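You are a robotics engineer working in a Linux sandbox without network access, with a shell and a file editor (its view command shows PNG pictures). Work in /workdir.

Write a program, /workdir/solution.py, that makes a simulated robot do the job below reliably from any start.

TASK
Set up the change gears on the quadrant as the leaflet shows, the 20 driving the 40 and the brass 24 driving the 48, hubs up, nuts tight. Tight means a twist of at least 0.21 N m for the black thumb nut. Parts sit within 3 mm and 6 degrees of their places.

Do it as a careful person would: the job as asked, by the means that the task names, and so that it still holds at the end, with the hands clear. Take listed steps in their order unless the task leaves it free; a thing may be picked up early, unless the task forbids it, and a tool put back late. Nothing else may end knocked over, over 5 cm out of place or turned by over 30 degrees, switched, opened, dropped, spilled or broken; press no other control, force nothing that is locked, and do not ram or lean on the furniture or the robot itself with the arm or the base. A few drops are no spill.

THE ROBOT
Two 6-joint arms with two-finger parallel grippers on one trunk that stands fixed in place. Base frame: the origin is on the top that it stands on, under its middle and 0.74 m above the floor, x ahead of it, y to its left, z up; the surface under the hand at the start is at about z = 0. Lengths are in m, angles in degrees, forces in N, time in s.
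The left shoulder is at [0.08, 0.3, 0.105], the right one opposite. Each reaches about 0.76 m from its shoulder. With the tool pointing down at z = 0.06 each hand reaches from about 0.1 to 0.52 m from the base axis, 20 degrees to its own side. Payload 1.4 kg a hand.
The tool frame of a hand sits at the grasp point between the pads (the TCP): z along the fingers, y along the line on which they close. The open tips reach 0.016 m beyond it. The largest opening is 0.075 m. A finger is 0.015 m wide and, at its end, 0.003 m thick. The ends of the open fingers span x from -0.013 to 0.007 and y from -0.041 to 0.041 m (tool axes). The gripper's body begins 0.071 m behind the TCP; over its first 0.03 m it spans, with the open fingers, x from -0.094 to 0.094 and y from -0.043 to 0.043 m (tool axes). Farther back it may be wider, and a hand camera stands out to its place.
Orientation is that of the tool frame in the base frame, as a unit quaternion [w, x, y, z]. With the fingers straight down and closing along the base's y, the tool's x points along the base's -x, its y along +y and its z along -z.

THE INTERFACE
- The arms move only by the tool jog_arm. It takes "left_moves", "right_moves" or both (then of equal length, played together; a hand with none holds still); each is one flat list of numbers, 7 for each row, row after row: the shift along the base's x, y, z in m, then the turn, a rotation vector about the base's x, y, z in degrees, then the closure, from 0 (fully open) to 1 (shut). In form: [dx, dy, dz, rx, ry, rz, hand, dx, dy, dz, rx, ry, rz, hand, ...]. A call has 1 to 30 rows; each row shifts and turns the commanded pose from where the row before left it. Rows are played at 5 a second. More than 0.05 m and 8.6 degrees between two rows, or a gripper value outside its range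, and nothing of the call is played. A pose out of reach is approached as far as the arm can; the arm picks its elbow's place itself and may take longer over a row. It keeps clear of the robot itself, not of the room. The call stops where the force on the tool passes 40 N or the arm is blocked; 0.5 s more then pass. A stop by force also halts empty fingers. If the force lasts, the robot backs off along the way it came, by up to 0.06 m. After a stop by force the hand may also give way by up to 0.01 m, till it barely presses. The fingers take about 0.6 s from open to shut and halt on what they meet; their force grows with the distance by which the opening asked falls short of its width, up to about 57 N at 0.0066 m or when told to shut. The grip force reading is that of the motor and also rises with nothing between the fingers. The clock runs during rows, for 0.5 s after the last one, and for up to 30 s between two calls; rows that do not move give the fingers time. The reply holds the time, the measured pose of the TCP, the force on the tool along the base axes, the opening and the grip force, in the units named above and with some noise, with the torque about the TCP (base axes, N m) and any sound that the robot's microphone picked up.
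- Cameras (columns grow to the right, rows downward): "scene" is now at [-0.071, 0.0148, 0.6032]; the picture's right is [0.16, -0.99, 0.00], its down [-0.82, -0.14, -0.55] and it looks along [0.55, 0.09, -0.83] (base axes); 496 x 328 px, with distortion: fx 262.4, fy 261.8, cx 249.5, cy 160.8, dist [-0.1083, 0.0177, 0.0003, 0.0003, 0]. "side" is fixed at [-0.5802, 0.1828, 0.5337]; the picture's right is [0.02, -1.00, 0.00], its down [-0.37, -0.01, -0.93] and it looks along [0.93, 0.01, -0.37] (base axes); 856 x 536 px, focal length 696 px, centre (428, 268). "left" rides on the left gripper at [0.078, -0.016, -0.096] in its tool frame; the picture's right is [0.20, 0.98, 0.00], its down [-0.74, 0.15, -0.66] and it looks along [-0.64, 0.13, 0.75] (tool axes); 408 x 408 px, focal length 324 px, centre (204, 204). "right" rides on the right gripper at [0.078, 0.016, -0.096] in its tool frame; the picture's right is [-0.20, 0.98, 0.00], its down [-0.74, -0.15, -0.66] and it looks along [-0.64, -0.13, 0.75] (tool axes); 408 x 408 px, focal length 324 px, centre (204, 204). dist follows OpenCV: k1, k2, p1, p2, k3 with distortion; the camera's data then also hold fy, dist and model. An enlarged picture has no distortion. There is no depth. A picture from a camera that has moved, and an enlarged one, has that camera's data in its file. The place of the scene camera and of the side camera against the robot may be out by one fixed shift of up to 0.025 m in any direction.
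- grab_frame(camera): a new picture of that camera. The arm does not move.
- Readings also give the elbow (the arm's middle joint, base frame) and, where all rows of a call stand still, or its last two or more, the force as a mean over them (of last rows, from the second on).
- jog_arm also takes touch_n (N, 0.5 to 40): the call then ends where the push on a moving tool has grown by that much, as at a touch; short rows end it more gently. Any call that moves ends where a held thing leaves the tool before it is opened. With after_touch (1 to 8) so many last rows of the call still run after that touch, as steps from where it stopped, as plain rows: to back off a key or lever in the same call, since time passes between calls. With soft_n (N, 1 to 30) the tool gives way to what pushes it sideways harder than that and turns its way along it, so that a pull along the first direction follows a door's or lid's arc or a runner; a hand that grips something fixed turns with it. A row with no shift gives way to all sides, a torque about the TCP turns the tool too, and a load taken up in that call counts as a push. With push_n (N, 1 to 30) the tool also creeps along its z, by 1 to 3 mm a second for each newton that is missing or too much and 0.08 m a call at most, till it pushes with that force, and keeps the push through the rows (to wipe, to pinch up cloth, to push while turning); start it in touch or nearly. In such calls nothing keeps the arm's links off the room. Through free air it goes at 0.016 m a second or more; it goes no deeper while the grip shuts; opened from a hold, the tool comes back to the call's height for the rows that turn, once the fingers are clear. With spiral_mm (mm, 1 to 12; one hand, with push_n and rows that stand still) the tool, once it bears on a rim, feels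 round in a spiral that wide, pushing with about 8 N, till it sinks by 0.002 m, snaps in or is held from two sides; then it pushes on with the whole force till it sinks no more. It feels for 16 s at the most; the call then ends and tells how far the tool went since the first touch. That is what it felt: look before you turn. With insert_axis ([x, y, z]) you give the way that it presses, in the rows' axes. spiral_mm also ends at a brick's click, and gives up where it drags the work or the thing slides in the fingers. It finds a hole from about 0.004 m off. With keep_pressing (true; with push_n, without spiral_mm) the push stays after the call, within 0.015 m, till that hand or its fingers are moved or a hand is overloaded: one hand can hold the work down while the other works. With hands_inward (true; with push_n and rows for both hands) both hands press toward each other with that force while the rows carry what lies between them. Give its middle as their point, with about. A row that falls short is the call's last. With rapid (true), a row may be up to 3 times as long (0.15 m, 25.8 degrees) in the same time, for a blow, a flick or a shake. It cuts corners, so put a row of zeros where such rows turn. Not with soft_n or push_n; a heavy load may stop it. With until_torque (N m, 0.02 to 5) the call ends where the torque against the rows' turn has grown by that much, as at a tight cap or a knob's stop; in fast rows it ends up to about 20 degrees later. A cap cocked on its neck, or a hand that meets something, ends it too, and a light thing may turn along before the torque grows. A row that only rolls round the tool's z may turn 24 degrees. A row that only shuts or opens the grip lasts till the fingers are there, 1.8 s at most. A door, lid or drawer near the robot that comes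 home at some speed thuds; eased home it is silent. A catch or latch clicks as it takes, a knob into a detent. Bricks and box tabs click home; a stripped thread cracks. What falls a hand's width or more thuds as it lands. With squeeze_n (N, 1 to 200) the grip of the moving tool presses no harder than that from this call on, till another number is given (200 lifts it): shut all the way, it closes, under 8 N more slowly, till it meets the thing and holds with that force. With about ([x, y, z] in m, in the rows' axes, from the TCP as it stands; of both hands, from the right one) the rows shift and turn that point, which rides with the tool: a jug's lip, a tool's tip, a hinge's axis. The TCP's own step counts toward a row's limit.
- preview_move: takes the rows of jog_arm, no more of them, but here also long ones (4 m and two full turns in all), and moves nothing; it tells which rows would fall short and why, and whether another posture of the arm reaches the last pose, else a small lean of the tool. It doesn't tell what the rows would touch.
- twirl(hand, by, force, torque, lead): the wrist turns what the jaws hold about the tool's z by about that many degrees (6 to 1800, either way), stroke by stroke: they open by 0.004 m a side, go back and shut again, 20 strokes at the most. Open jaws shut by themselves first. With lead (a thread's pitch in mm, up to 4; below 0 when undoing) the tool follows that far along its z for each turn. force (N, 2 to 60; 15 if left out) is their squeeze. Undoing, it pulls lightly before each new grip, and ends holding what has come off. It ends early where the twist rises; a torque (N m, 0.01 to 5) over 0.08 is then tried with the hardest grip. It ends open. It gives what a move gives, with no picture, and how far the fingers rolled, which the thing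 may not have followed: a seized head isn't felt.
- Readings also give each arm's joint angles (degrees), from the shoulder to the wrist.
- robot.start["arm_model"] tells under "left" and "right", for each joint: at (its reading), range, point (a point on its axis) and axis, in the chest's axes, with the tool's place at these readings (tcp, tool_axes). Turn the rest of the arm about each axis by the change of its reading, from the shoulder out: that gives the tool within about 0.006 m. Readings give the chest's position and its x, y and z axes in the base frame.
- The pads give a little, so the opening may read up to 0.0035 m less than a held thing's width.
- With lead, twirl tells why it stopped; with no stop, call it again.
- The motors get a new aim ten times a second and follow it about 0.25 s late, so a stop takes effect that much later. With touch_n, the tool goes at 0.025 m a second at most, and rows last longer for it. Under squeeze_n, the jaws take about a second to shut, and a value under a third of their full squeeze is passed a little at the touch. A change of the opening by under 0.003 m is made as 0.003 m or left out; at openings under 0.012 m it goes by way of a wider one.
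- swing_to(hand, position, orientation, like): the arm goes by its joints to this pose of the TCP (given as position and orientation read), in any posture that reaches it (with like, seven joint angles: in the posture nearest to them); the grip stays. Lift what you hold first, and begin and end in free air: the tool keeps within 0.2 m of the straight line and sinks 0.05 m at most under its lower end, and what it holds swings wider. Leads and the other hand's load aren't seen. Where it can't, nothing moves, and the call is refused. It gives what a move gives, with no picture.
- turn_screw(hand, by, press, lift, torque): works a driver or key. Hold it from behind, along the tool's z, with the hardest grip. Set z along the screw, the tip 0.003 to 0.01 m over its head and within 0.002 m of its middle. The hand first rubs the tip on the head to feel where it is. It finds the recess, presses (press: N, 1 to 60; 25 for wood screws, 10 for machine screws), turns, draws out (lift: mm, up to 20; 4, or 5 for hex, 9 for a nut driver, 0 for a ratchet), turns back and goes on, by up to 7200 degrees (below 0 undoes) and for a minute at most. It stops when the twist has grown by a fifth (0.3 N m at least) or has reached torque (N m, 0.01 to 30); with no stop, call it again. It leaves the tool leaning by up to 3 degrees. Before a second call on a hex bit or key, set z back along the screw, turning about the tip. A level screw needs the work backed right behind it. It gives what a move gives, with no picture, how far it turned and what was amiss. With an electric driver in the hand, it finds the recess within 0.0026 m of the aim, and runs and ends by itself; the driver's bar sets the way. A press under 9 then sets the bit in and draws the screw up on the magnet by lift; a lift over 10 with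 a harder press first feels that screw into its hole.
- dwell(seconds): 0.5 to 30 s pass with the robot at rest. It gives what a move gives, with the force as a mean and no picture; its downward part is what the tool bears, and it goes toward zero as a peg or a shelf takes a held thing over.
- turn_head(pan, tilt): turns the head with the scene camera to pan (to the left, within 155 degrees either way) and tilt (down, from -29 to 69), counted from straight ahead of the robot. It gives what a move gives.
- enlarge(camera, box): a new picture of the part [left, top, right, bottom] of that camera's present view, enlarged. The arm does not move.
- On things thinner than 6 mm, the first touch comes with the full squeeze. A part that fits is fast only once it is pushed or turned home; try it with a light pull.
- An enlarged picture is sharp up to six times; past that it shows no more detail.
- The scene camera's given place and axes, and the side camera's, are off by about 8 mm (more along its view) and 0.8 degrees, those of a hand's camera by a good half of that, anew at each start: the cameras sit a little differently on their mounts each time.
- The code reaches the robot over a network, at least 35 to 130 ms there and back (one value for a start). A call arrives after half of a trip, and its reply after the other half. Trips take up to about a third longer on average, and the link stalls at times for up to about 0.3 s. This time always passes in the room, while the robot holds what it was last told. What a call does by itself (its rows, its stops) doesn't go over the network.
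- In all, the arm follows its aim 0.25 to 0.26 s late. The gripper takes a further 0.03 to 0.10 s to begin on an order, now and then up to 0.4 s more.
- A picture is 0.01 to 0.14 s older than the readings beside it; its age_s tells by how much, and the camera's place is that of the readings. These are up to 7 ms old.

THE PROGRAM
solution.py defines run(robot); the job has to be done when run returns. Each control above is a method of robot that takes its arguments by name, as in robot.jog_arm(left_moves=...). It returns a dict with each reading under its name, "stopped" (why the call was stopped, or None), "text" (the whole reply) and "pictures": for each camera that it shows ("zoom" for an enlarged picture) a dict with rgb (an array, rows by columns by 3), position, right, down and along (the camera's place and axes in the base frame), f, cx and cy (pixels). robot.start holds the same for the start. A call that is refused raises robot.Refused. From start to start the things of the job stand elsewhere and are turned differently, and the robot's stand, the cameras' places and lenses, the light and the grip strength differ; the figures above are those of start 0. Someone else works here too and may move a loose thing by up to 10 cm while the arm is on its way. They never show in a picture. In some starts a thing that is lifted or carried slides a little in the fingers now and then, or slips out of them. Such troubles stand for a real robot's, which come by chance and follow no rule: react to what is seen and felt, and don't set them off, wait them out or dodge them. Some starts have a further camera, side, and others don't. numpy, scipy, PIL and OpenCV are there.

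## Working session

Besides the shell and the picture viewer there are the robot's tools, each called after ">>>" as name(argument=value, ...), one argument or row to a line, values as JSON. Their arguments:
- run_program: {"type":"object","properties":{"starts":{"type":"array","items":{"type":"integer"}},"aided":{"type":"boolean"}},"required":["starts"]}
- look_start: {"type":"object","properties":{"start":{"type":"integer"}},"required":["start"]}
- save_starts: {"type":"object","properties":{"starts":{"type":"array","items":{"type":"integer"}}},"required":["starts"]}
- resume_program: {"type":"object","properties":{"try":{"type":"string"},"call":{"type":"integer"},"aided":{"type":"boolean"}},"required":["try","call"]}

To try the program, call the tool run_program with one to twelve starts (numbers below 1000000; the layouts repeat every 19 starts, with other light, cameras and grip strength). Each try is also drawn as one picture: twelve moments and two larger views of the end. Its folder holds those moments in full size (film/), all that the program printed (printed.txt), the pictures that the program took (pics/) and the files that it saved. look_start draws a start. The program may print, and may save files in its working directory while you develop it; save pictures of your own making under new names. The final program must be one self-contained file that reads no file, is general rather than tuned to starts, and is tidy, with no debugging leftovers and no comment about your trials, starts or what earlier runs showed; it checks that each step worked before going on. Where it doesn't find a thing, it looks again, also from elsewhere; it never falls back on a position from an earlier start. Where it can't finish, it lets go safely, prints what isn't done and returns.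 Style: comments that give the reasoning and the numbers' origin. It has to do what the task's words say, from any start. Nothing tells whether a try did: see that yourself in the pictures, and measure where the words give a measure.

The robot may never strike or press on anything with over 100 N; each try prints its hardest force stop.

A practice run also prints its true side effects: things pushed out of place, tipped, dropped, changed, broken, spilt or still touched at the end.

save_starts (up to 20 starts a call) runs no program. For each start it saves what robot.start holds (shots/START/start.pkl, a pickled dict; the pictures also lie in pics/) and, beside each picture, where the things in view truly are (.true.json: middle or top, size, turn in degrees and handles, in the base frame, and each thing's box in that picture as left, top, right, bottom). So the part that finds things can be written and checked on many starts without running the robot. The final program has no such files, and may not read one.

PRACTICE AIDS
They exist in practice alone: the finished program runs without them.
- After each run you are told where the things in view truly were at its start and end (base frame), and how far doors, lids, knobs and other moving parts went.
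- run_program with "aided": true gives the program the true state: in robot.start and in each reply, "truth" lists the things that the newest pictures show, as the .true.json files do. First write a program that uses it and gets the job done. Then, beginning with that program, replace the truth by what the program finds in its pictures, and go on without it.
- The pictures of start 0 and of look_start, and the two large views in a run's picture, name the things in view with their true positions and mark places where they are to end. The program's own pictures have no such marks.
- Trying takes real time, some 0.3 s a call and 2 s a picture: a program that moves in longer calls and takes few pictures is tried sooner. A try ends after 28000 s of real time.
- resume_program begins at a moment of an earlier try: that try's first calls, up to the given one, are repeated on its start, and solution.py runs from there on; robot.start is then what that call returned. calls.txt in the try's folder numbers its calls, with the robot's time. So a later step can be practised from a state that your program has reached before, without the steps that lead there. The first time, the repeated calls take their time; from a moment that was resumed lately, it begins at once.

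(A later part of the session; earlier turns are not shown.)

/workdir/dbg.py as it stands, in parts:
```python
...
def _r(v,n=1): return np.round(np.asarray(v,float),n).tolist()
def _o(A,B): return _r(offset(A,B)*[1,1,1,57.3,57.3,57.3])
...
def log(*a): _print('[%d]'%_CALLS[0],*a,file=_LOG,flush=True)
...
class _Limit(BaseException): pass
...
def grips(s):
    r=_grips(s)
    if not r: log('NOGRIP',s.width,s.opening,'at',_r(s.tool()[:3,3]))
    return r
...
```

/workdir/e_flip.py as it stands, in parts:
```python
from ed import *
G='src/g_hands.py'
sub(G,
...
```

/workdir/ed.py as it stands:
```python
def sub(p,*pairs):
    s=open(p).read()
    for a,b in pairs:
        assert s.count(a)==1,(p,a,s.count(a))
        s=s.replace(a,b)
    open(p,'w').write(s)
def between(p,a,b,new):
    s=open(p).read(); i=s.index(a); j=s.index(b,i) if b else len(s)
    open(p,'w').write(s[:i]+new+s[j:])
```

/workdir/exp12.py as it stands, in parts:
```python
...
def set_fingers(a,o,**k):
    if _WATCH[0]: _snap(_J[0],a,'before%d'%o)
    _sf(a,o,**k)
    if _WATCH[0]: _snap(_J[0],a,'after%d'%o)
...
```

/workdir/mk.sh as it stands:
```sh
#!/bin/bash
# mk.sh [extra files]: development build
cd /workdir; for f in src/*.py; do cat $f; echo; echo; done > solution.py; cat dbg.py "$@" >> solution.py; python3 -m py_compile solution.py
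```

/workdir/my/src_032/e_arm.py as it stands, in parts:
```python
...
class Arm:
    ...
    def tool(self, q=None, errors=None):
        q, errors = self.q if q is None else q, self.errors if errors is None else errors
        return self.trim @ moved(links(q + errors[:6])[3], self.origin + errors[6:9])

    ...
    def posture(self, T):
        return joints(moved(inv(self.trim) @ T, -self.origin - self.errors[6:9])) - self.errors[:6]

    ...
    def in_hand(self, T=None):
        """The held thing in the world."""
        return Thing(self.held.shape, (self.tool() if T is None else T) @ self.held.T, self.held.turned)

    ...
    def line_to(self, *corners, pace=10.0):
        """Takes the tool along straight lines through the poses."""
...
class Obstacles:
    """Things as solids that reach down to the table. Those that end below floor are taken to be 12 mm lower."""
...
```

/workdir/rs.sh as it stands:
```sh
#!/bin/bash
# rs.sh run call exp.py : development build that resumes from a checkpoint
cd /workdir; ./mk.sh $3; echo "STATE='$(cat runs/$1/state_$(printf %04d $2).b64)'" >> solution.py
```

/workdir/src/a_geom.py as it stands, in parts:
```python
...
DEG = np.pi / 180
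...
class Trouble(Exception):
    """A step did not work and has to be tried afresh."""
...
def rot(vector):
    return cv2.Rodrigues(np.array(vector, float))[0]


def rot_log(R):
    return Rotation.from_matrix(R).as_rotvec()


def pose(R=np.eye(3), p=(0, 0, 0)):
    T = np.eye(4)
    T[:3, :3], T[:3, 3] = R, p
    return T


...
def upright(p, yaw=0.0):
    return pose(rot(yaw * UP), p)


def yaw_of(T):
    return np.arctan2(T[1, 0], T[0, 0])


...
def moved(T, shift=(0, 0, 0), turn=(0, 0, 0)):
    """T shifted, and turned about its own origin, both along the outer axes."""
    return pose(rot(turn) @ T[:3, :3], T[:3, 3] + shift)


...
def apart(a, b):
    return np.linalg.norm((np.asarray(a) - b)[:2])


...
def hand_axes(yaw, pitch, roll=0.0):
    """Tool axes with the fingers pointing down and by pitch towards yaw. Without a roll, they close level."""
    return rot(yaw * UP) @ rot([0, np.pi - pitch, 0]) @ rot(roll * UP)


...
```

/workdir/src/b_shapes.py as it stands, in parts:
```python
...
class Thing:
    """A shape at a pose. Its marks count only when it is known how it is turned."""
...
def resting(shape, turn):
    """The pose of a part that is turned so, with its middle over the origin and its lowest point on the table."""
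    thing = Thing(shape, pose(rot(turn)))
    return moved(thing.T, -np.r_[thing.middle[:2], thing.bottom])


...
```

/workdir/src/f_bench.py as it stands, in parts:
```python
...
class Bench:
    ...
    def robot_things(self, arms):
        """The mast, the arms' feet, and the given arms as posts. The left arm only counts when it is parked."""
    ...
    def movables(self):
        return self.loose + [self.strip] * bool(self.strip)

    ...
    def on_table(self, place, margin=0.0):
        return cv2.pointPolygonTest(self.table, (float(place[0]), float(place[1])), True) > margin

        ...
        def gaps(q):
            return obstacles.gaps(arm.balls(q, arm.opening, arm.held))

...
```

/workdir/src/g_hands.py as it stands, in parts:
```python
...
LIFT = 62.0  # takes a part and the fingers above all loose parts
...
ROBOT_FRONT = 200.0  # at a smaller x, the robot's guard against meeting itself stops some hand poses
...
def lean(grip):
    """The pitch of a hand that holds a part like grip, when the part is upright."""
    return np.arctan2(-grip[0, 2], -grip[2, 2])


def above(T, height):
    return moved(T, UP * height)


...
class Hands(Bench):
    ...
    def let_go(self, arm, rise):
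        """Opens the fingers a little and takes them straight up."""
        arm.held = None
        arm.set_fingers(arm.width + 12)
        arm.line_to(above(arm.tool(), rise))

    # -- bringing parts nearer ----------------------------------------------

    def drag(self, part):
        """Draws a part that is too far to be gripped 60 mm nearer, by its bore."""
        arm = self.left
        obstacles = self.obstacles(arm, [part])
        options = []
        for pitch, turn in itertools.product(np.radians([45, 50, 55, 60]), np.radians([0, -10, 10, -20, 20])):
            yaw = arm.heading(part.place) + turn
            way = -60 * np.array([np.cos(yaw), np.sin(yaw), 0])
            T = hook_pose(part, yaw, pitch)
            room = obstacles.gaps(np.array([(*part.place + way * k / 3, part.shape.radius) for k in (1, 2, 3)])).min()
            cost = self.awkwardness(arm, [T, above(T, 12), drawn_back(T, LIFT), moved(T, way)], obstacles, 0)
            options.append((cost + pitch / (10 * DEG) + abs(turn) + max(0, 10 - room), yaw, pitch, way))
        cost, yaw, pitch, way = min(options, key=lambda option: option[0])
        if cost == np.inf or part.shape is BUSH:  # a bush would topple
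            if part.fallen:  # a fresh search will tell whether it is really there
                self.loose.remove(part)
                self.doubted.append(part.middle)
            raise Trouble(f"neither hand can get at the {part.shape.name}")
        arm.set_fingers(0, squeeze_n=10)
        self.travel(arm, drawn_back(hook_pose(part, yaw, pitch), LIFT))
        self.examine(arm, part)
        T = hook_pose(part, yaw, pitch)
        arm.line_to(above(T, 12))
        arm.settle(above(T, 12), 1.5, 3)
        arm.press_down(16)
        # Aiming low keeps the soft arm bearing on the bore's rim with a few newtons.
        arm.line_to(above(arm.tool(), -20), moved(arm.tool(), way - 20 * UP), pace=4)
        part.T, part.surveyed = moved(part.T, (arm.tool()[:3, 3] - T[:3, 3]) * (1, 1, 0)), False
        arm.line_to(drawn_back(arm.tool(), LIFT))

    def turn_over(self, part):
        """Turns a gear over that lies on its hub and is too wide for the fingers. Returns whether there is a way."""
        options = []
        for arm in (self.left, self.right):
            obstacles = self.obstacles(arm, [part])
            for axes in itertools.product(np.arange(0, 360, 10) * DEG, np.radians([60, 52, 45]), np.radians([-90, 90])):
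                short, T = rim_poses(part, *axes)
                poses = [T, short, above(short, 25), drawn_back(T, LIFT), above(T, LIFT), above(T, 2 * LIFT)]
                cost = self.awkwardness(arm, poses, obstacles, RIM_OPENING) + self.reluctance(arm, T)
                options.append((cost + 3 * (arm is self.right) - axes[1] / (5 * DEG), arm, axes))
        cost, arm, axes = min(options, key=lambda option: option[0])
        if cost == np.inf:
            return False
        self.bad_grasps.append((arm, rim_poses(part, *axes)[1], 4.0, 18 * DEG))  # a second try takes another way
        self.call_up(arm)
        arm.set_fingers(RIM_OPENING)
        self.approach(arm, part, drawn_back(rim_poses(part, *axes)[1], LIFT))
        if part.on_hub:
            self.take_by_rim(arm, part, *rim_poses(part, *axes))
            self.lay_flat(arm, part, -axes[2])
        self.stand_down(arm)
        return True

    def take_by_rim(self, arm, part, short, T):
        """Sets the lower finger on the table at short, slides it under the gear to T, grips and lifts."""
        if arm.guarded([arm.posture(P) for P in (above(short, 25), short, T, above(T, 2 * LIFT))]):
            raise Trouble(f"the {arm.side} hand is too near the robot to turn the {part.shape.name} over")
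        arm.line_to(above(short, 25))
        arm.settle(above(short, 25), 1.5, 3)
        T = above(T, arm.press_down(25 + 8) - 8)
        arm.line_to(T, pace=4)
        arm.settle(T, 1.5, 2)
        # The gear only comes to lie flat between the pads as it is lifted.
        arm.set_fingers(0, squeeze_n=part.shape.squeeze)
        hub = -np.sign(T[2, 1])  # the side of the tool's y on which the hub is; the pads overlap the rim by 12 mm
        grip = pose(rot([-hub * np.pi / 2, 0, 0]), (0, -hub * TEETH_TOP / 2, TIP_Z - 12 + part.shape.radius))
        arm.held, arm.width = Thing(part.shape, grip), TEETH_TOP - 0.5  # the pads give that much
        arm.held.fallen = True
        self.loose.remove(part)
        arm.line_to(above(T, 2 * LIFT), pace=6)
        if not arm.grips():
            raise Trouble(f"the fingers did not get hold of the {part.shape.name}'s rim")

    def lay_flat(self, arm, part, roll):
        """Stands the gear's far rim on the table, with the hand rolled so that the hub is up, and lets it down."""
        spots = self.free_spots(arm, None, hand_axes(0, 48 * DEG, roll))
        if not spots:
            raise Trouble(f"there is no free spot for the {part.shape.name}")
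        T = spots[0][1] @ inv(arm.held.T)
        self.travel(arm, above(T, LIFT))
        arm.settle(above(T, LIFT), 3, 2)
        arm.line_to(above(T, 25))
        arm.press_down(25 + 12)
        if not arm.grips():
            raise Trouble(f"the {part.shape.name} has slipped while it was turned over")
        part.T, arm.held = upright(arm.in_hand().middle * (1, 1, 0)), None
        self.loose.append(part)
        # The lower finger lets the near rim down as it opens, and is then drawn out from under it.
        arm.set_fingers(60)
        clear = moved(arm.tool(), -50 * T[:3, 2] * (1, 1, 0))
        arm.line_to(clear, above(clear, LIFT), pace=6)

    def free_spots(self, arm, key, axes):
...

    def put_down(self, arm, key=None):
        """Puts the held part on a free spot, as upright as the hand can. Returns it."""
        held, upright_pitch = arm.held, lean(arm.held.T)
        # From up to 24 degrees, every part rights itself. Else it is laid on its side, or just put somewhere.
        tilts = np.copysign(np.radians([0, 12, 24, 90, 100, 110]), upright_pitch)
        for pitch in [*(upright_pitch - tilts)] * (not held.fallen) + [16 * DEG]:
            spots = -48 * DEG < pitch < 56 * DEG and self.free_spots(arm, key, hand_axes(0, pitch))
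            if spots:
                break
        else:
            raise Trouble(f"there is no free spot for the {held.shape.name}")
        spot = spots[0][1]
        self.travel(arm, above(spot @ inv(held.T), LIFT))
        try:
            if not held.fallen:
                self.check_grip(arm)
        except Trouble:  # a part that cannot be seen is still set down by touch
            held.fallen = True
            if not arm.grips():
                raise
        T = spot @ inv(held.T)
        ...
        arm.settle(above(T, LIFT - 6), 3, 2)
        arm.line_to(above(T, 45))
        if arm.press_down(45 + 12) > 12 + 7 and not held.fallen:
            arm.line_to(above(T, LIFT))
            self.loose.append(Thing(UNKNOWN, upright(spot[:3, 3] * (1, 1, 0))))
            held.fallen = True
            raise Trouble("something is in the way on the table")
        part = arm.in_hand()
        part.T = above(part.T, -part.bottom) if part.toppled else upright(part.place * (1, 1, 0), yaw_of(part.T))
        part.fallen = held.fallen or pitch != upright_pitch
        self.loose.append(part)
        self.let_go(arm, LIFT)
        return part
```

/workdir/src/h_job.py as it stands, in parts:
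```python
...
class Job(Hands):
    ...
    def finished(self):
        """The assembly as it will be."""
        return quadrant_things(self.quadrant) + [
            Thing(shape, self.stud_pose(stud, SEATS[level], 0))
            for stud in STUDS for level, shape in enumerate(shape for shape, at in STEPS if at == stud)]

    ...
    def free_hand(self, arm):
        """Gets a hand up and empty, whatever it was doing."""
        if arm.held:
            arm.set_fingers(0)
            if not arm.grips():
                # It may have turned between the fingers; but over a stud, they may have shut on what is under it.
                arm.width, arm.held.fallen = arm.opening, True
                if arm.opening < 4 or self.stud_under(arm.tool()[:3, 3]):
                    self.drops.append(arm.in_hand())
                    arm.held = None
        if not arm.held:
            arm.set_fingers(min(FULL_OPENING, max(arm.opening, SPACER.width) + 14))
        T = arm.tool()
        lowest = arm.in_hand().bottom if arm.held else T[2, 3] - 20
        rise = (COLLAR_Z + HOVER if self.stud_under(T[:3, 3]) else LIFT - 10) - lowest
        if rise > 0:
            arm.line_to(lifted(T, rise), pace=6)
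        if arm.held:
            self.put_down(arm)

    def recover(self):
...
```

View /workdir/runs/033_start303/film.png

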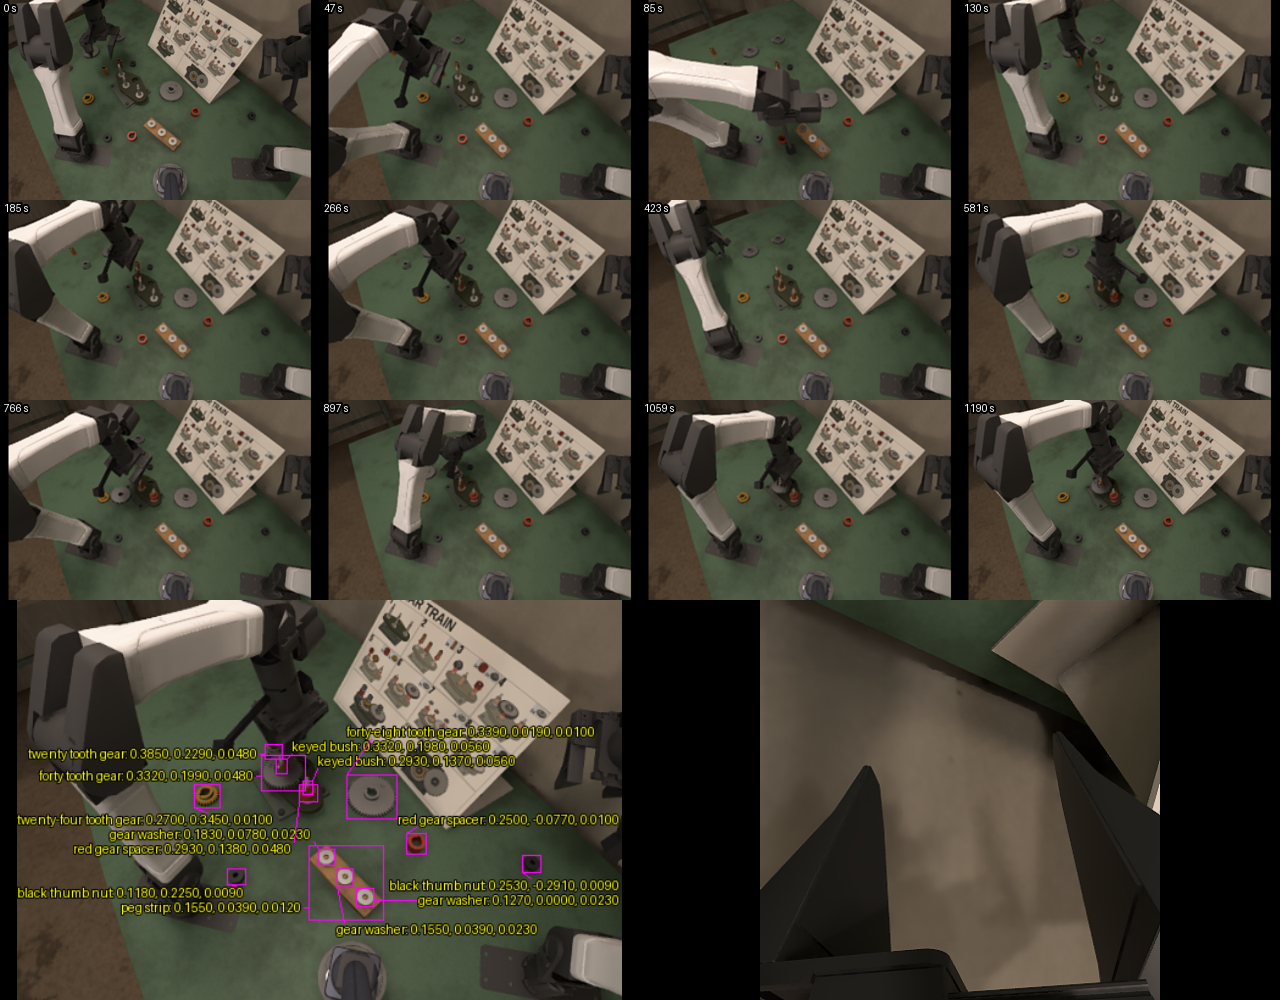

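```bash
cd /workdir && python3 - <<'EOF'
import cv2,glob,numpy as np
f=sorted(glob.glob('runs/033_start303/s0*.jpg')); im=[cv2.resize(cv2.imread(x),(400,400)) for x in f]
cv2.imwrite('my/flip1.jpg',np.vstack([np.hstack(im[:3]),np.hstack(im[3:6])]))
EOF
```

```text
(no output)
```

View /workdir/my/flip1.jpg

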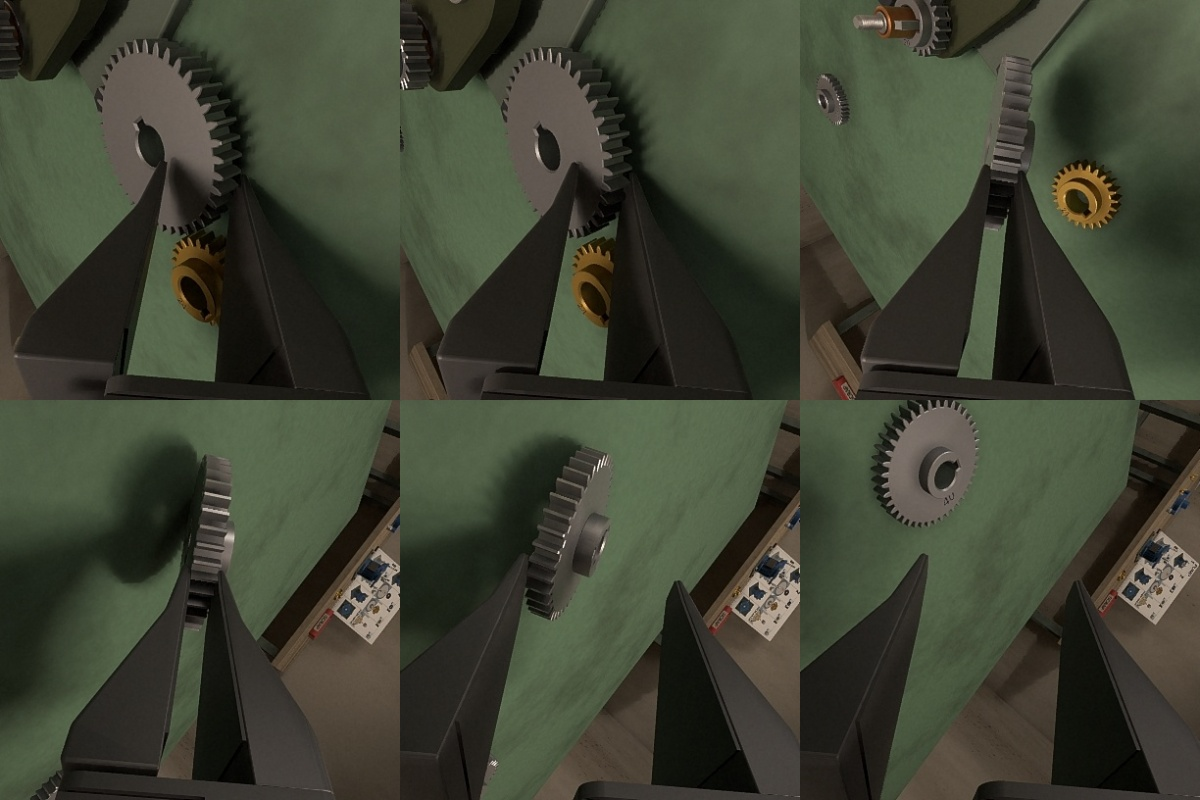

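```bash
cd /workdir && python3 - <<'EOF'
from ed import *
sub('src/g_hands.py',
('TEETH_TOP - 0.5  # the pads give that much','TEETH_TOP'),
('''        clear = moved(arm.tool(), -50 * T[:3, 2] * (1, 1, 0))
        arm.line_to(clear, above(clear, LIFT), pace=6)
''','''        arm.line_to(moved(arm.tool(), -25 * T[:3, 2]), above(arm.tool(), LIFT), pace=6)
'''))
EOF
cat > exp13.py <<'EOF'
# lays the gear hub down again at other spots, several times
_rng=np.random.default_rng(5); _K=[0]
_tr=Job.take_by_rim
def take_by_rim(s,arm,part,short,T):
    log('take_by_rim',arm.side,_r(part.middle),'pitch',round(np.arccos(-T[2,2])/DEG),_r(arm.posture(T)/DEG,0)); _tr(s,arm,part,short,T); log('rim held',arm.opening)
Job.take_by_rim=take_by_rim
_fs=Job.free_spots
def free_spots(s,arm,key,axes):
    r=_fs(s,arm,key,axes); log('free_spots',arm.side,len(r))
    return r[_rng.integers(len(r)):] if r and _K[0]<5 else r
Job.free_spots=free_spots
_lf=Job.lay_flat
def lay_flat(s,arm,part,roll):
    _K[0]+=1
    if _K[0]<5:
        _lf(s,arm,part,-roll); part.T=upright(part.middle*(1,1,2))@pose(rot([np.pi,0,0]))
    else: _lf(s,arm,part,roll)
    log('laid',_K[0],_r(part.middle))
Job.lay_flat=lay_flat
_rl=Job.reluctance
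def reluctance(s,arm,T): return _rl(s,arm,T)+(30 if arm is s.left and _K[0] in (0,4) and _FL[0] else 0)
Job.reluctance=reluctance
_FL=[0]; _to=Job.turn_over
def turn_over(s,part):
    _FL[0]=1
    try: return _to(s,part)
    finally: _FL[0]=0
Job.turn_over=turn_over
def mount(s,stud): raise _Limit('enough')
Job.mount=mount
LIMIT=1900
EOF
./rs.sh 032_start303 403 exp13.py
```

```text
(no output)
```

>>> resume_program(
  try="032_start303",
  call=403,
  aided=true,
)

```text
start 303: the program ran to its end; ended at 943 s after 87 calls; force stops 0; side effects: gt gear40 is still touched; picture: runs/034_start303/film.png
truly, at the start (base frame, m): keyed bush middle [0.407, 0.308, 0.022], turned -105.0 degrees; gear washer middle [0.183, 0.078, 0.023], turned -126.0 degrees; keyed bush middle [0.454, 0.256, 0.022], turned -64.0 degrees; gear washer middle [0.155, 0.039, 0.023], turned -126.0 degrees; keyed bush middle [0.485, 0.601, 0.022], turned -48.0 degrees; gear washer middle [0.127, 0.0, 0.023], turned -126.0 degrees; twenty tooth gear middle [0.422, 0.498, 0.01], turned -44.0 degrees; forty tooth gear middle [0.534, 0.42, 0.01], turned 66.0 degrees; twenty-four tooth gear middle [0.27, 0.345, 0.01], turned 144.0 degrees; forty-eight tooth gear middle [0.339, 0.019, 0.01], turned 52.0 degrees; red gear spacer middle [0.134, 0.141, 0.01], turned -37.0 degrees; red gear spacer middle [0.25, -0.077, 0.01], turned -24.0 degrees; black thumb nut middle [0.467, 0.199, 0.009], turned -30.0 degrees; black thumb nut middle [0.118, 0.225, 0.009], turned 167.0 degrees; black thumb nut middle [0.253, -0.291, 0.009], turned -174.0 degrees; thirty-two tooth gear middle [0.651, 0.311, 0.01], turned -132.0 degrees
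truly, at the end (base frame, m): keyed bush middle [0.385, 0.228, 0.056], turned 170.0 degrees; gear washer middle [0.183, 0.078, 0.023], turned -126.0 degrees; keyed bush middle [0.333, 0.198, 0.056], turned 171.0 degrees; gear washer middle [0.155, 0.039, 0.023], turned -126.0 degrees; keyed bush middle [0.293, 0.137, 0.056], turned 151.0 degrees; gear washer middle [0.127, 0.0, 0.023], turned -126.0 degrees; twenty tooth gear middle [0.385, 0.228, 0.048], turned 166.0 degrees; forty tooth gear middle [0.248, 0.218, 0.078], turned -61.0 degrees; twenty-four tooth gear middle [0.27, 0.345, 0.01], turned 144.0 degrees; forty-eight tooth gear middle [0.339, 0.019, 0.01], turned 52.0 degrees; red gear spacer middle [0.293, 0.138, 0.048], turned 152.0 degrees; black thumb nut middle [0.467, 0.199, 0.009], turned -30.0 degrees; black thumb nut middle [0.118, 0.225, 0.009], turned 167.0 degrees; peg strip middle [0.155, 0.039, 0.012], turned -126.0 degrees; gear leaflet middle [0.515, -0.062, 0.133], turned -137.0 degrees
Trouble: the right arm fell short of its way
Trouble: there is no free spot for the 40-tooth gear
Trouble: there is no free spot for the 40-tooth gear
Trouble: there is no free spot for the 40-tooth gear
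Trouble: there is no free spot for the 40-tooth gear
Trouble: there is no free spot for the 40-tooth gear
Trouble: there is no free spot for the 40-tooth gear
Trouble: there is no free spot for the 40-tooth gear
Trouble: there is no free spot for the 40-tooth gear
Trouble: there is no free spot for the 40-tooth gear
Trouble: there is no free spot for the 40-tooth gear
Trouble: there is no free spot for the 40-tooth gear
Trouble: there is no free spot for the 40-tooth gear
Trouble: there is no free spot for the 40-tooth gear
Trouble: there is no free spot for the 40-tooth gear
^^^^^^^^^^^^^^^^^^^^^^^^^^^^^^^^^^^^^^^^^^^^^^^^^^^
  File "solution.py", line 2381, in insist
    raise Trouble("all attempts at one step failed")
<run_path>.Trouble: all attempts at one step failed
```

```bash
cd /workdir; grep -v "  v[0-9]\|  key\|examine ->\|inspect\|free_hand" runs/034_start303/log.txt | cut -c1-220 | head -70
```

```text
[403] ===== 40-tooth gear B t 754.1
[405] PREVIEW 1 0 every row is in reach
[408] plan -> None
[436] calibrate -> ('right', [-0.6, 0.1, 0.2, -0.2, 1.8, -1.5], [-26.9, -10.9, -3.6, -6.1, -1.3, 0.5], [0.17, 0.24, 0.02], 'resid', [[-0.1, 0.2, 0.2, -0.1, -0.2, -0.2], [-0.3, -0.7, 2.0, -0.2, -0.2, 0.2], [-1.7, -2.9, 1.
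[442] measure_fallen -> (True, '40-tooth gear', [274.0, 258.0, 10.0], 'tilt', 180, 'bottom', 0.0, True, 'true', [([385.0, 228.0, 48.0], 0), ([292.0, 275.0, 10.0], 180)])
[442] take_by_rim right [274.2, 258.2, 10.1] pitch 60 [82.0, 48.0, 85.0, -5.0, 33.0, -65.0]
[455] press_down -> ('depth 33.0 left 8.8', [233.2, 225.5, 22.3], [-0.6, -0.3, 1.3])
[459] PRINT Trouble: the right arm fell short of its way
[463] free_spots right 0
[463] put_down TROUBLE there is no free spot for the 40-tooth gear
[463] PRINT Trouble: there is no free spot for the 40-tooth gear
[466] free_spots right 0
[466] put_down TROUBLE there is no free spot for the 40-tooth gear
[466] PRINT Trouble: there is no free spot for the 40-tooth gear
[468] free_spots right 0
[468] put_down TROUBLE there is no free spot for the 40-tooth gear
[468] PRINT Trouble: there is no free spot for the 40-tooth gear
[470] free_spots right 0
[470] put_down TROUBLE there is no free spot for the 40-tooth gear
[470] PRINT Trouble: there is no free spot for the 40-tooth gear
[472] free_spots right 0
[472] put_down TROUBLE there is no free spot for the 40-tooth gear
[472] PRINT Trouble: there is no free spot for the 40-tooth gear
[474] free_spots right 0
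[474] put_down TROUBLE there is no free spot for the 40-tooth gear
[474] PRINT Trouble: there is no free spot for the 40-tooth gear
[476] free_spots right 0
[476] put_down TROUBLE there is no free spot for the 40-tooth gear
[476] PRINT Trouble: there is no free spot for the 40-tooth gear
[478] free_spots right 0
[478] put_down TROUBLE there is no free spot for the 40-tooth gear
[478] PRINT Trouble: there is no free spot for the 40-tooth gear
[480] free_spots right 0
[480] put_down TROUBLE there is no free spot for the 40-tooth gear
[480] PRINT Trouble: there is no free spot for the 40-tooth gear
[482] free_spots right 0
[482] put_down TROUBLE there is no free spot for the 40-tooth gear
[482] PRINT Trouble: there is no free spot for the 40-tooth gear
[484] free_spots right 0
[484] put_down TROUBLE there is no free spot for the 40-tooth gear
[484] PRINT Trouble: there is no free spot for the 40-tooth gear
[486] free_spots right 0
[486] put_down TROUBLE there is no free spot for the 40-tooth gear
[486] PRINT Trouble: there is no free spot for the 40-tooth gear
[488] free_spots right 0
[488] put_down TROUBLE there is no free spot for the 40-tooth gear
[488] PRINT Trouble: there is no free spot for the 40-tooth gear
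[490] free_spots right 0
[490] put_down TROUBLE there is no free spot for the 40-tooth gear
[490] PRINT Trouble: there is no free spot for the 40-tooth gear
[490] Traceback (most recent call last):
  File "solution.py", line 2544, in run
    b.insist(b.step,shape,stud,[x for x in STEPS[:b.done] if x[1]==stud].__len__()); b.done+=1
    ~~~~~~~~^^^^^^^^^^^^^^^^^^^^^^^^^^^^^^^^^^^^^^^^^^^^^^^^^^^^^^^^^^^^^^^^^^^^^^^
  File "solution.py", line 2381, in insist
    raise Trouble("all attempts at one step failed")
<run_path>.Trouble: all attempts at one step failed
```

```bash
cd /workdir && ls runs/034_start303 | head -20; sed -n '453,461p' runs/034_start303/calls.txt | cut -c1-420; tail -34 runs/034_start303/calls.txt | head -8 | cut -c1-300
```

```text
calls.txt
film
film.png
log.txt
pics
printed.txt
solution.py
state_0403.b64
v001_plate.jpg
v002_bush.jpg
v003_bush.jpg
v004_plate.jpg
v005_plate.jpg
v006_plate.jpg
v007_plate.jpg
v008_plate.jpg
v009_40-tooth.jpg
v010_40-tooth.jpg
v011_40-tooth.jpg
v012_40-tooth.jpg
453 876.0 s jog_arm
454 877.4 s jog_arm
455 879.2 s jog_arm
456 885.0 s jog_arm
457 885.9 s jog_arm
458 887.3 s jog_arm
459 893.9 s jog_arm
460 895.1 s jog_arm
461 896.3 s jog_arm
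457 885.9 s jog_arm
458 887.3 s jog_arm
459 893.9 s jog_arm
460 895.1 s jog_arm
461 896.3 s jog_arm
462 902.9 s jog_arm
463 905.8 s jog_arm
464 907.2 s jog_arm
```

View /workdir/runs/034_start303/film.png

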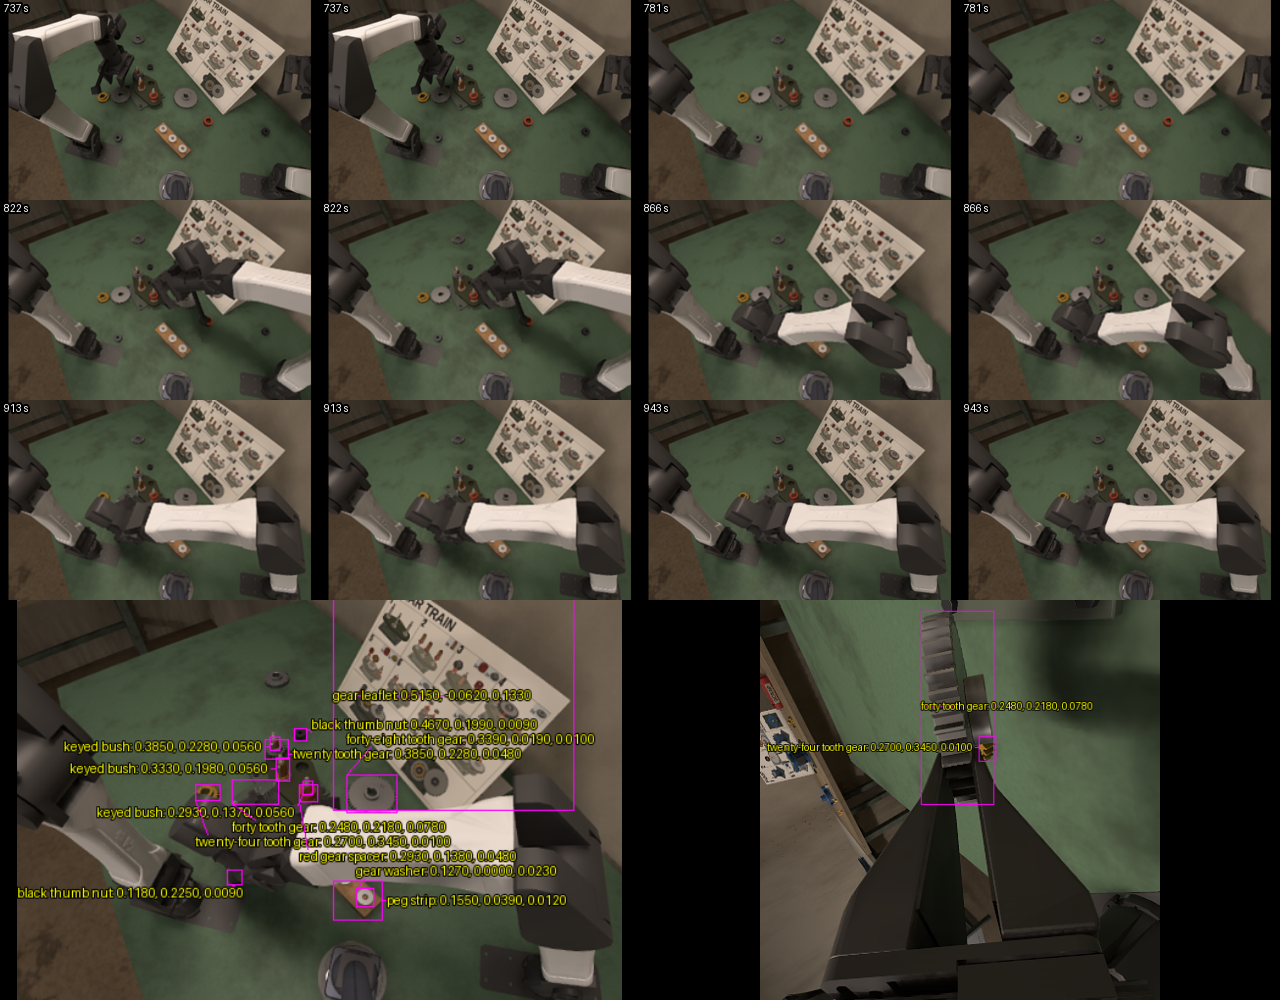

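```bash
cd /workdir && python3 - <<'EOF'
from ed import *
sub('src/g_hands.py',
('''            self.lay_flat(arm, part, -axes[2])
''','''            self.put_down(arm)
'''),
('''        arm.line_to(above(T, 2 * LIFT), pace=6)
        if not arm.grips():
''','''        arm.line_to(above(T, 40), pace=6)
        arm.line_to(above(T, 2 * LIFT), pace=15)
        if not arm.grips():
'''))
between('src/g_hands.py','    def lay_flat(','        options = []\n        for cost, spot in sorted(found','''    def free_spots(self, arm, key, axes, taker):
        """Costs and poses for the held part, on free cloth where the taker can grip it from any side."""
        shape, origin, found = arm.held.shape, arm.in_hand().place, []
        rest = Thing(shape, resting(shape, rot_log(axes @ arm.held.T[:3, :3])))
        obstacles = self.obstacles(arm)
        crowd = Obstacles(self.finished() + self.furniture + self.movables() + self.robot_things([]))
        headings = np.arange(-80, 60, 5) if taker is self.left else np.arange(0, 85, 5)
        for radius, heading in itertools.product(range(230, 411, 20), headings * DEG):
            spot = taker.origin * (1, 1, 0) + radius * np.array([np.cos(heading), np.sin(heading), 0])
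            room = crowd.gaps(np.array([[*spot, shape.radius + 20 * rest.toppled]])).min()
            if room > 18 and spot[0] > ROBOT_FRONT and self.on_table(spot, shape.radius + 40):
                found.append((0.1 * max(0, 50 - room) + apart(spot, origin) / 150 + ((radius - 320) / 80) ** 2, spot))
''')
sub('src/g_hands.py',
('''    def put_down(self, arm, key=None):
        """Puts the held part on a free spot, as upright as the hand can. Returns it."""
        held, upright_pitch = arm.held, lean(arm.held.T)
        # From up to 24 degrees, every part rights itself. Else it is laid on its side, or just put somewhere.
        tilts = np.copysign(np.radians([0, 12, 24, 90, 100, 110]), upright_pitch)
        for pitch in [*(upright_pitch - tilts)] * (not held.fallen) + [16 * DEG]:
            spots = -48 * DEG < pitch < 56 * DEG and self.free_spots(arm, key, hand_axes(0, pitch))
            if spots:
                break
        else:
            raise Trouble(f"there is no free spot for the {held.shape.name}")
        spot = spots[0][1]
''','''    def choose_spot(self, arm, key):
        """The pose in which to set the held part down, and whether that is upright."""
        held, upright_pitch, roll = arm.held, lean(arm.held.T), 0.0
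        # From up to 24 degrees, every part rights itself. Else it is laid on its side, or just put somewhere.
        tilts = np.copysign(np.radians([0, 12, 24, 90, 100, 110]), upright_pitch)
        pitches = [*(upright_pitch - tilts)] * (not held.fallen) + [16 * DEG]
        if held_by_rim(held):  # it is stood on its far rim, leaning so that the hub is up
            pitches, roll = np.radians([48, 55, 40, 30]), np.copysign(90 * DEG, held.T[1, 2])
        for taker, pitch in itertools.product((self.left, arm), pitches):
            spots = -48 * DEG < pitch < 56 * DEG and self.free_spots(arm, key, hand_axes(0, pitch, roll), taker)
            if spots:
                return spots[0][1], pitch == upright_pitch
        raise Trouble(f"there is no free spot for the {held.shape.name}")

    def put_down(self, arm, key=None):
        """Puts the held part on a free spot, as upright as the hand can. Returns it."""
        held = arm.held
        spot, stands = self.choose_spot(arm, key)
'''),
('''        part.T = above(part.T, -part.bottom) if part.toppled else upright(part.place * (1, 1, 0), yaw_of(part.T))
        part.fallen = held.fallen or pitch != upright_pitch
        self.loose.append(part)
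        self.let_go(arm, LIFT)
        return part
''','''        part.T = above(part.T, -part.bottom) if part.toppled else upright(part.place * (1, 1, 0), yaw_of(part.T))
        part.fallen = held.fallen or not stands
        self.loose.append(part)
        self.let_go(arm, LIFT)
        return part
'''),
('''        """Opens the fingers a little and takes them straight up."""
        arm.held = None
        arm.set_fingers(arm.width + 12)
        arm.line_to(above(arm.tool(), rise))
''','''        """Opens the fingers a little and takes them straight up."""
        by_rim, arm.held = held_by_rim(arm.held), None
        arm.set_fingers(60 if by_rim else arm.width + 12)
        if by_rim:  # the lower finger has let the near rim down as it opened, and is still under it
            arm.line_to(moved(arm.tool(), -25 * arm.tool()[:3, 2]), pace=6)
        arm.line_to(above(arm.tool(), rise - 17 * by_rim))
'''),
('''def above(T, height):''','''def held_by_rim(held):
    """Whether it is a large gear with its faces on the pads."""
    return held.shape.radius > 30 and abs(held.T[1, 2]) > 0.99


def above(T, height):'''))
EOF
sed -n '/def turn_over/,/def choose_spot/p' src/g_hands.py
```

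```text
    def turn_over(self, part):
        """Turns a gear over that lies on its hub and is too wide for the fingers. Returns whether there is a way."""
        options = []
        for arm in (self.left, self.right):
            obstacles = self.obstacles(arm, [part])
            for axes in itertools.product(np.arange(0, 360, 10) * DEG, np.radians([60, 52, 45]), np.radians([-90, 90])):
                short, T = rim_poses(part, *axes)
                poses = [T, short, above(short, 25), drawn_back(T, LIFT), above(T, LIFT), above(T, 2 * LIFT)]
                cost = self.awkwardness(arm, poses, obstacles, RIM_OPENING) + self.reluctance(arm, T)
                options.append((cost + 3 * (arm is self.right) - axes[1] / (5 * DEG), arm, axes))
        cost, arm, axes = min(options, key=lambda option: option[0])
        if cost == np.inf:
            return False
        self.bad_grasps.append((arm, rim_poses(part, *axes)[1], 4.0, 18 * DEG))  # a second try takes another way
        self.call_up(arm)
        arm.set_fingers(RIM_OPENING)
        self.approach(arm, part, drawn_back(rim_poses(part, *axes)[1], LIFT))
        if part.on_hub:
            self.take_by_rim(arm, part, *rim_poses(part, *axes))
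            self.put_down(arm)
        self.stand_down(arm)
        return True

    def take_by_rim(self, arm, part, short, T):
        """Sets the lower finger on the table at short, slides it under the gear to T, grips and lifts."""
        if arm.guarded([arm.posture(P) for P in (above(short, 25), short, T, above(T, 2 * LIFT))]):
            raise Trouble(f"the {arm.side} hand is too near the robot to turn the {part.shape.name} over")
        arm.line_to(above(short, 25))
        arm.settle(above(short, 25), 1.5, 3)
        T = above(T, arm.press_down(25 + 8) - 8)
        arm.line_to(T, pace=4)
        arm.settle(T, 1.5, 2)
        # The gear only comes to lie flat between the pads as it is lifted.
        arm.set_fingers(0, squeeze_n=part.shape.squeeze)
        hub = -np.sign(T[2, 1])  # the side of the tool's y on which the hub is; the pads overlap the rim by 12 mm
        grip = pose(rot([-hub * np.pi / 2, 0, 0]), (0, -hub * TEETH_TOP / 2, TIP_Z - 12 + part.shape.radius))
        arm.held, arm.width = Thing(part.shape, grip), TEETH_TOP
        arm.held.fallen = True
        self.loose.remove(part)
        arm.line_to(above(T, 40), pace=6)
        arm.line_to(above(T, 2 * LIFT), pace=15)
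        if not arm.grips():
            raise Trouble(f"the fingers did not get hold of the {part.shape.name}'s rim")

    def free_spots(self, arm, key, axes, taker):
        """Costs and poses for the held part, on free cloth where the taker can grip it from any side."""
        shape, origin, found = arm.held.shape, arm.in_hand().place, []
        rest = Thing(shape, resting(shape, rot_log(axes @ arm.held.T[:3, :3])))
        obstacles = self.obstacles(arm)
        crowd = Obstacles(self.finished() + self.furniture + self.movables() + self.robot_things([]))
        headings = np.arange(-80, 60, 5) if taker is self.left else np.arange(0, 85, 5)
        for radius, heading in itertools.product(range(230, 411, 20), headings * DEG):
            spot = taker.origin * (1, 1, 0) + radius * np.array([np.cos(heading), np.sin(heading), 0])
            room = crowd.gaps(np.array([[*spot, shape.radius + 20 * rest.toppled]])).min()
            if room > 18 and spot[0] > ROBOT_FRONT and self.on_table(spot, shape.radius + 40):
                found.append((0.1 * max(0, 50 - room) + apart(spot, origin) / 150 + ((radius - 320) / 80) ** 2, spot))
        options = []
        for cost, spot in sorted(found, key=lambda pair: pair[0]):
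            for turn in np.arange(-120, 121, 20) * DEG:
                P = upright(spot, arm.heading(spot) + turn) @ rest.T
                T = P @ inv(arm.held.T)
                extra = self.awkwardness(arm, [T, above(T, 25), above(T, LIFT)], obstacles, arm.width + 12)
                if rest.toppled:  # with its top towards the arm, it can be stood up next time
                    extra += 2 * abs(wrap(np.arctan2(-P[1, 2], -P[0, 2]) - self.left.heading(spot)))
                elif key is not None:
                    extra += 2 * abs(wrap(yaw_of(P) - key))
                if extra < np.inf:
                    options.append((cost + extra, P))
            if len(options) > 60:
                break
        return sorted(options, key=lambda pair: pair[0])

    def choose_spot(self, arm, key):
```

```bash
cd /workdir && cat > exp13.py <<'EOF'
# lays the gear hub down again at other spots, several times
_rng=np.random.default_rng(5); _K=[0]; _LAST=5
_tr=Job.take_by_rim
def take_by_rim(s,arm,part,short,T):
    log('take_by_rim',arm.side,_r(part.middle),'pitch',round(np.arccos(-T[2,2])/DEG),_r(arm.posture(T)/DEG,0))
    _tr(s,arm,part,short,T); log('rim held',arm.opening,_o(above(T,2*LIFT),arm.tool())); _K[0]+=1
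    cv2.imwrite('s%03d.jpg'%_K[0],s.robot.grab_frame(camera=arm.side)["pictures"][arm.side]['rgb'][:,:,::-1])
    if _K[0]<_LAST: arm.held.T=pose(rot([0,0,np.pi]))@arm.held.T
Job.take_by_rim=take_by_rim
_fs=Job.free_spots
def free_spots(s,arm,key,axes,taker):
    r=_fs(s,arm,key,axes,taker); log('free_spots',arm.side,taker.side,len(r))
    return r[_rng.integers(len(r)//2+1):] if r and _K[0]<_LAST else r
Job.free_spots=free_spots
_pd=Job.put_down
def put_down(s,arm,key=None):
    rim=held_by_rim(arm.held); p=_pd(s,arm,key)
    if rim and _K[0]<_LAST: p.T=upright(p.middle*(1,1,2))@pose(rot([np.pi,0,0]))
    return p
Job.put_down=put_down
_rl=Job.reluctance
def reluctance(s,arm,T): return _rl(s,arm,T)+(30 if arm is s.left and _K[0] in (0,4) and _FL[0] else 0)
Job.reluctance=reluctance
_FL=[0]; _to=Job.turn_over
def turn_over(s,part):
    _FL[0]=1
    try: return _to(s,part)
    finally: _FL[0]=0
Job.turn_over=turn_over
def mount(s,stud): raise _Limit('enough')
Job.mount=mount
LIMIT=1900
EOF
./rs.sh 032_start303 403 exp13.py
```

```text
(no output)
```

>>> resume_program(
  try="032_start303",
  call=403,
  aided=true,
)

```text
start 303: the program ran to its end; ended at 1557 s after 339 calls; force stops 0; side effects: gt gear40 is still touched; picture: runs/035_start303/film.png
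truly, at the start (base frame, m): keyed bush middle [0.407, 0.308, 0.022], turned -105.0 degrees; gear washer middle [0.183, 0.078, 0.023], turned -126.0 degrees; keyed bush middle [0.454, 0.256, 0.022], turned -64.0 degrees; gear washer middle [0.155, 0.039, 0.023], turned -126.0 degrees; keyed bush middle [0.485, 0.601, 0.022], turned -48.0 degrees; gear washer middle [0.127, 0.0, 0.023], turned -126.0 degrees; twenty tooth gear middle [0.422, 0.498, 0.01], turned -44.0 degrees; forty tooth gear middle [0.534, 0.42, 0.01], turned 66.0 degrees; twenty-four tooth gear middle [0.27, 0.345, 0.01], turned 144.0 degrees; forty-eight tooth gear middle [0.339, 0.019, 0.01], turned 52.0 degrees; red gear spacer middle [0.134, 0.141, 0.01], turned -37.0 degrees; red gear spacer middle [0.25, -0.077, 0.01], turned -24.0 degrees; black thumb nut middle [0.467, 0.199, 0.009], turned -30.0 degrees; black thumb nut middle [0.118, 0.225, 0.009], turned 167.0 degrees; black thumb nut middle [0.253, -0.291, 0.009], turned -174.0 degrees; thirty-two tooth gear middle [0.651, 0.311, 0.01], turned -132.0 degrees
truly, at the end (base frame, m): keyed bush middle [0.385, 0.228, 0.056], turned 170.0 degrees; gear washer middle [0.183, 0.078, 0.023], turned -126.0 degrees; keyed bush middle [0.333, 0.198, 0.056], turned 171.0 degrees; gear washer middle [0.155, 0.039, 0.023], turned -126.0 degrees; keyed bush middle [0.293, 0.137, 0.056], turned 151.0 degrees; gear washer middle [0.127, 0.0, 0.023], turned -126.0 degrees; twenty tooth gear middle [0.385, 0.228, 0.048], turned 166.0 degrees; forty tooth gear middle [0.355, 0.454, 0.073], turned 69.0 degrees; twenty-four tooth gear middle [0.27, 0.345, 0.01], turned 144.0 degrees; forty-eight tooth gear middle [0.339, 0.019, 0.01], turned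 52.0 degrees; red gear spacer middle [0.293, 0.138, 0.048], turned 152.0 degrees; red gear spacer middle [0.25, -0.077, 0.01], turned -24.0 degrees; black thumb nut middle [0.467, 0.199, 0.009], turned -30.0 degrees; black thumb nut middle [0.118, 0.225, 0.009], turned 167.0 degrees; black thumb nut middle [0.253, -0.291, 0.009], turned -174.0 degrees; thirty-two tooth gear middle [0.651, 0.311, 0.01], turned -132.0 degrees
Trouble: the 40-tooth gear is still out of reach
Trouble: the 40-tooth gear is still out of reach
Trouble: the 40-tooth gear is still out of reach
Trouble: the 40-tooth gear is still out of reach
Trouble: the 40-tooth gear is still out of reach
~~~~~~~~~~~~~~~~~~~~~~~~~~~~~~~~~^^^^^^
  File "solution.py", line 2591, in mount
    def mount(s,stud): raise _Limit('enough')
                       ^^^^^^^^^^^^^^^^^^^^^^
<run_path>._Limit: enough
```

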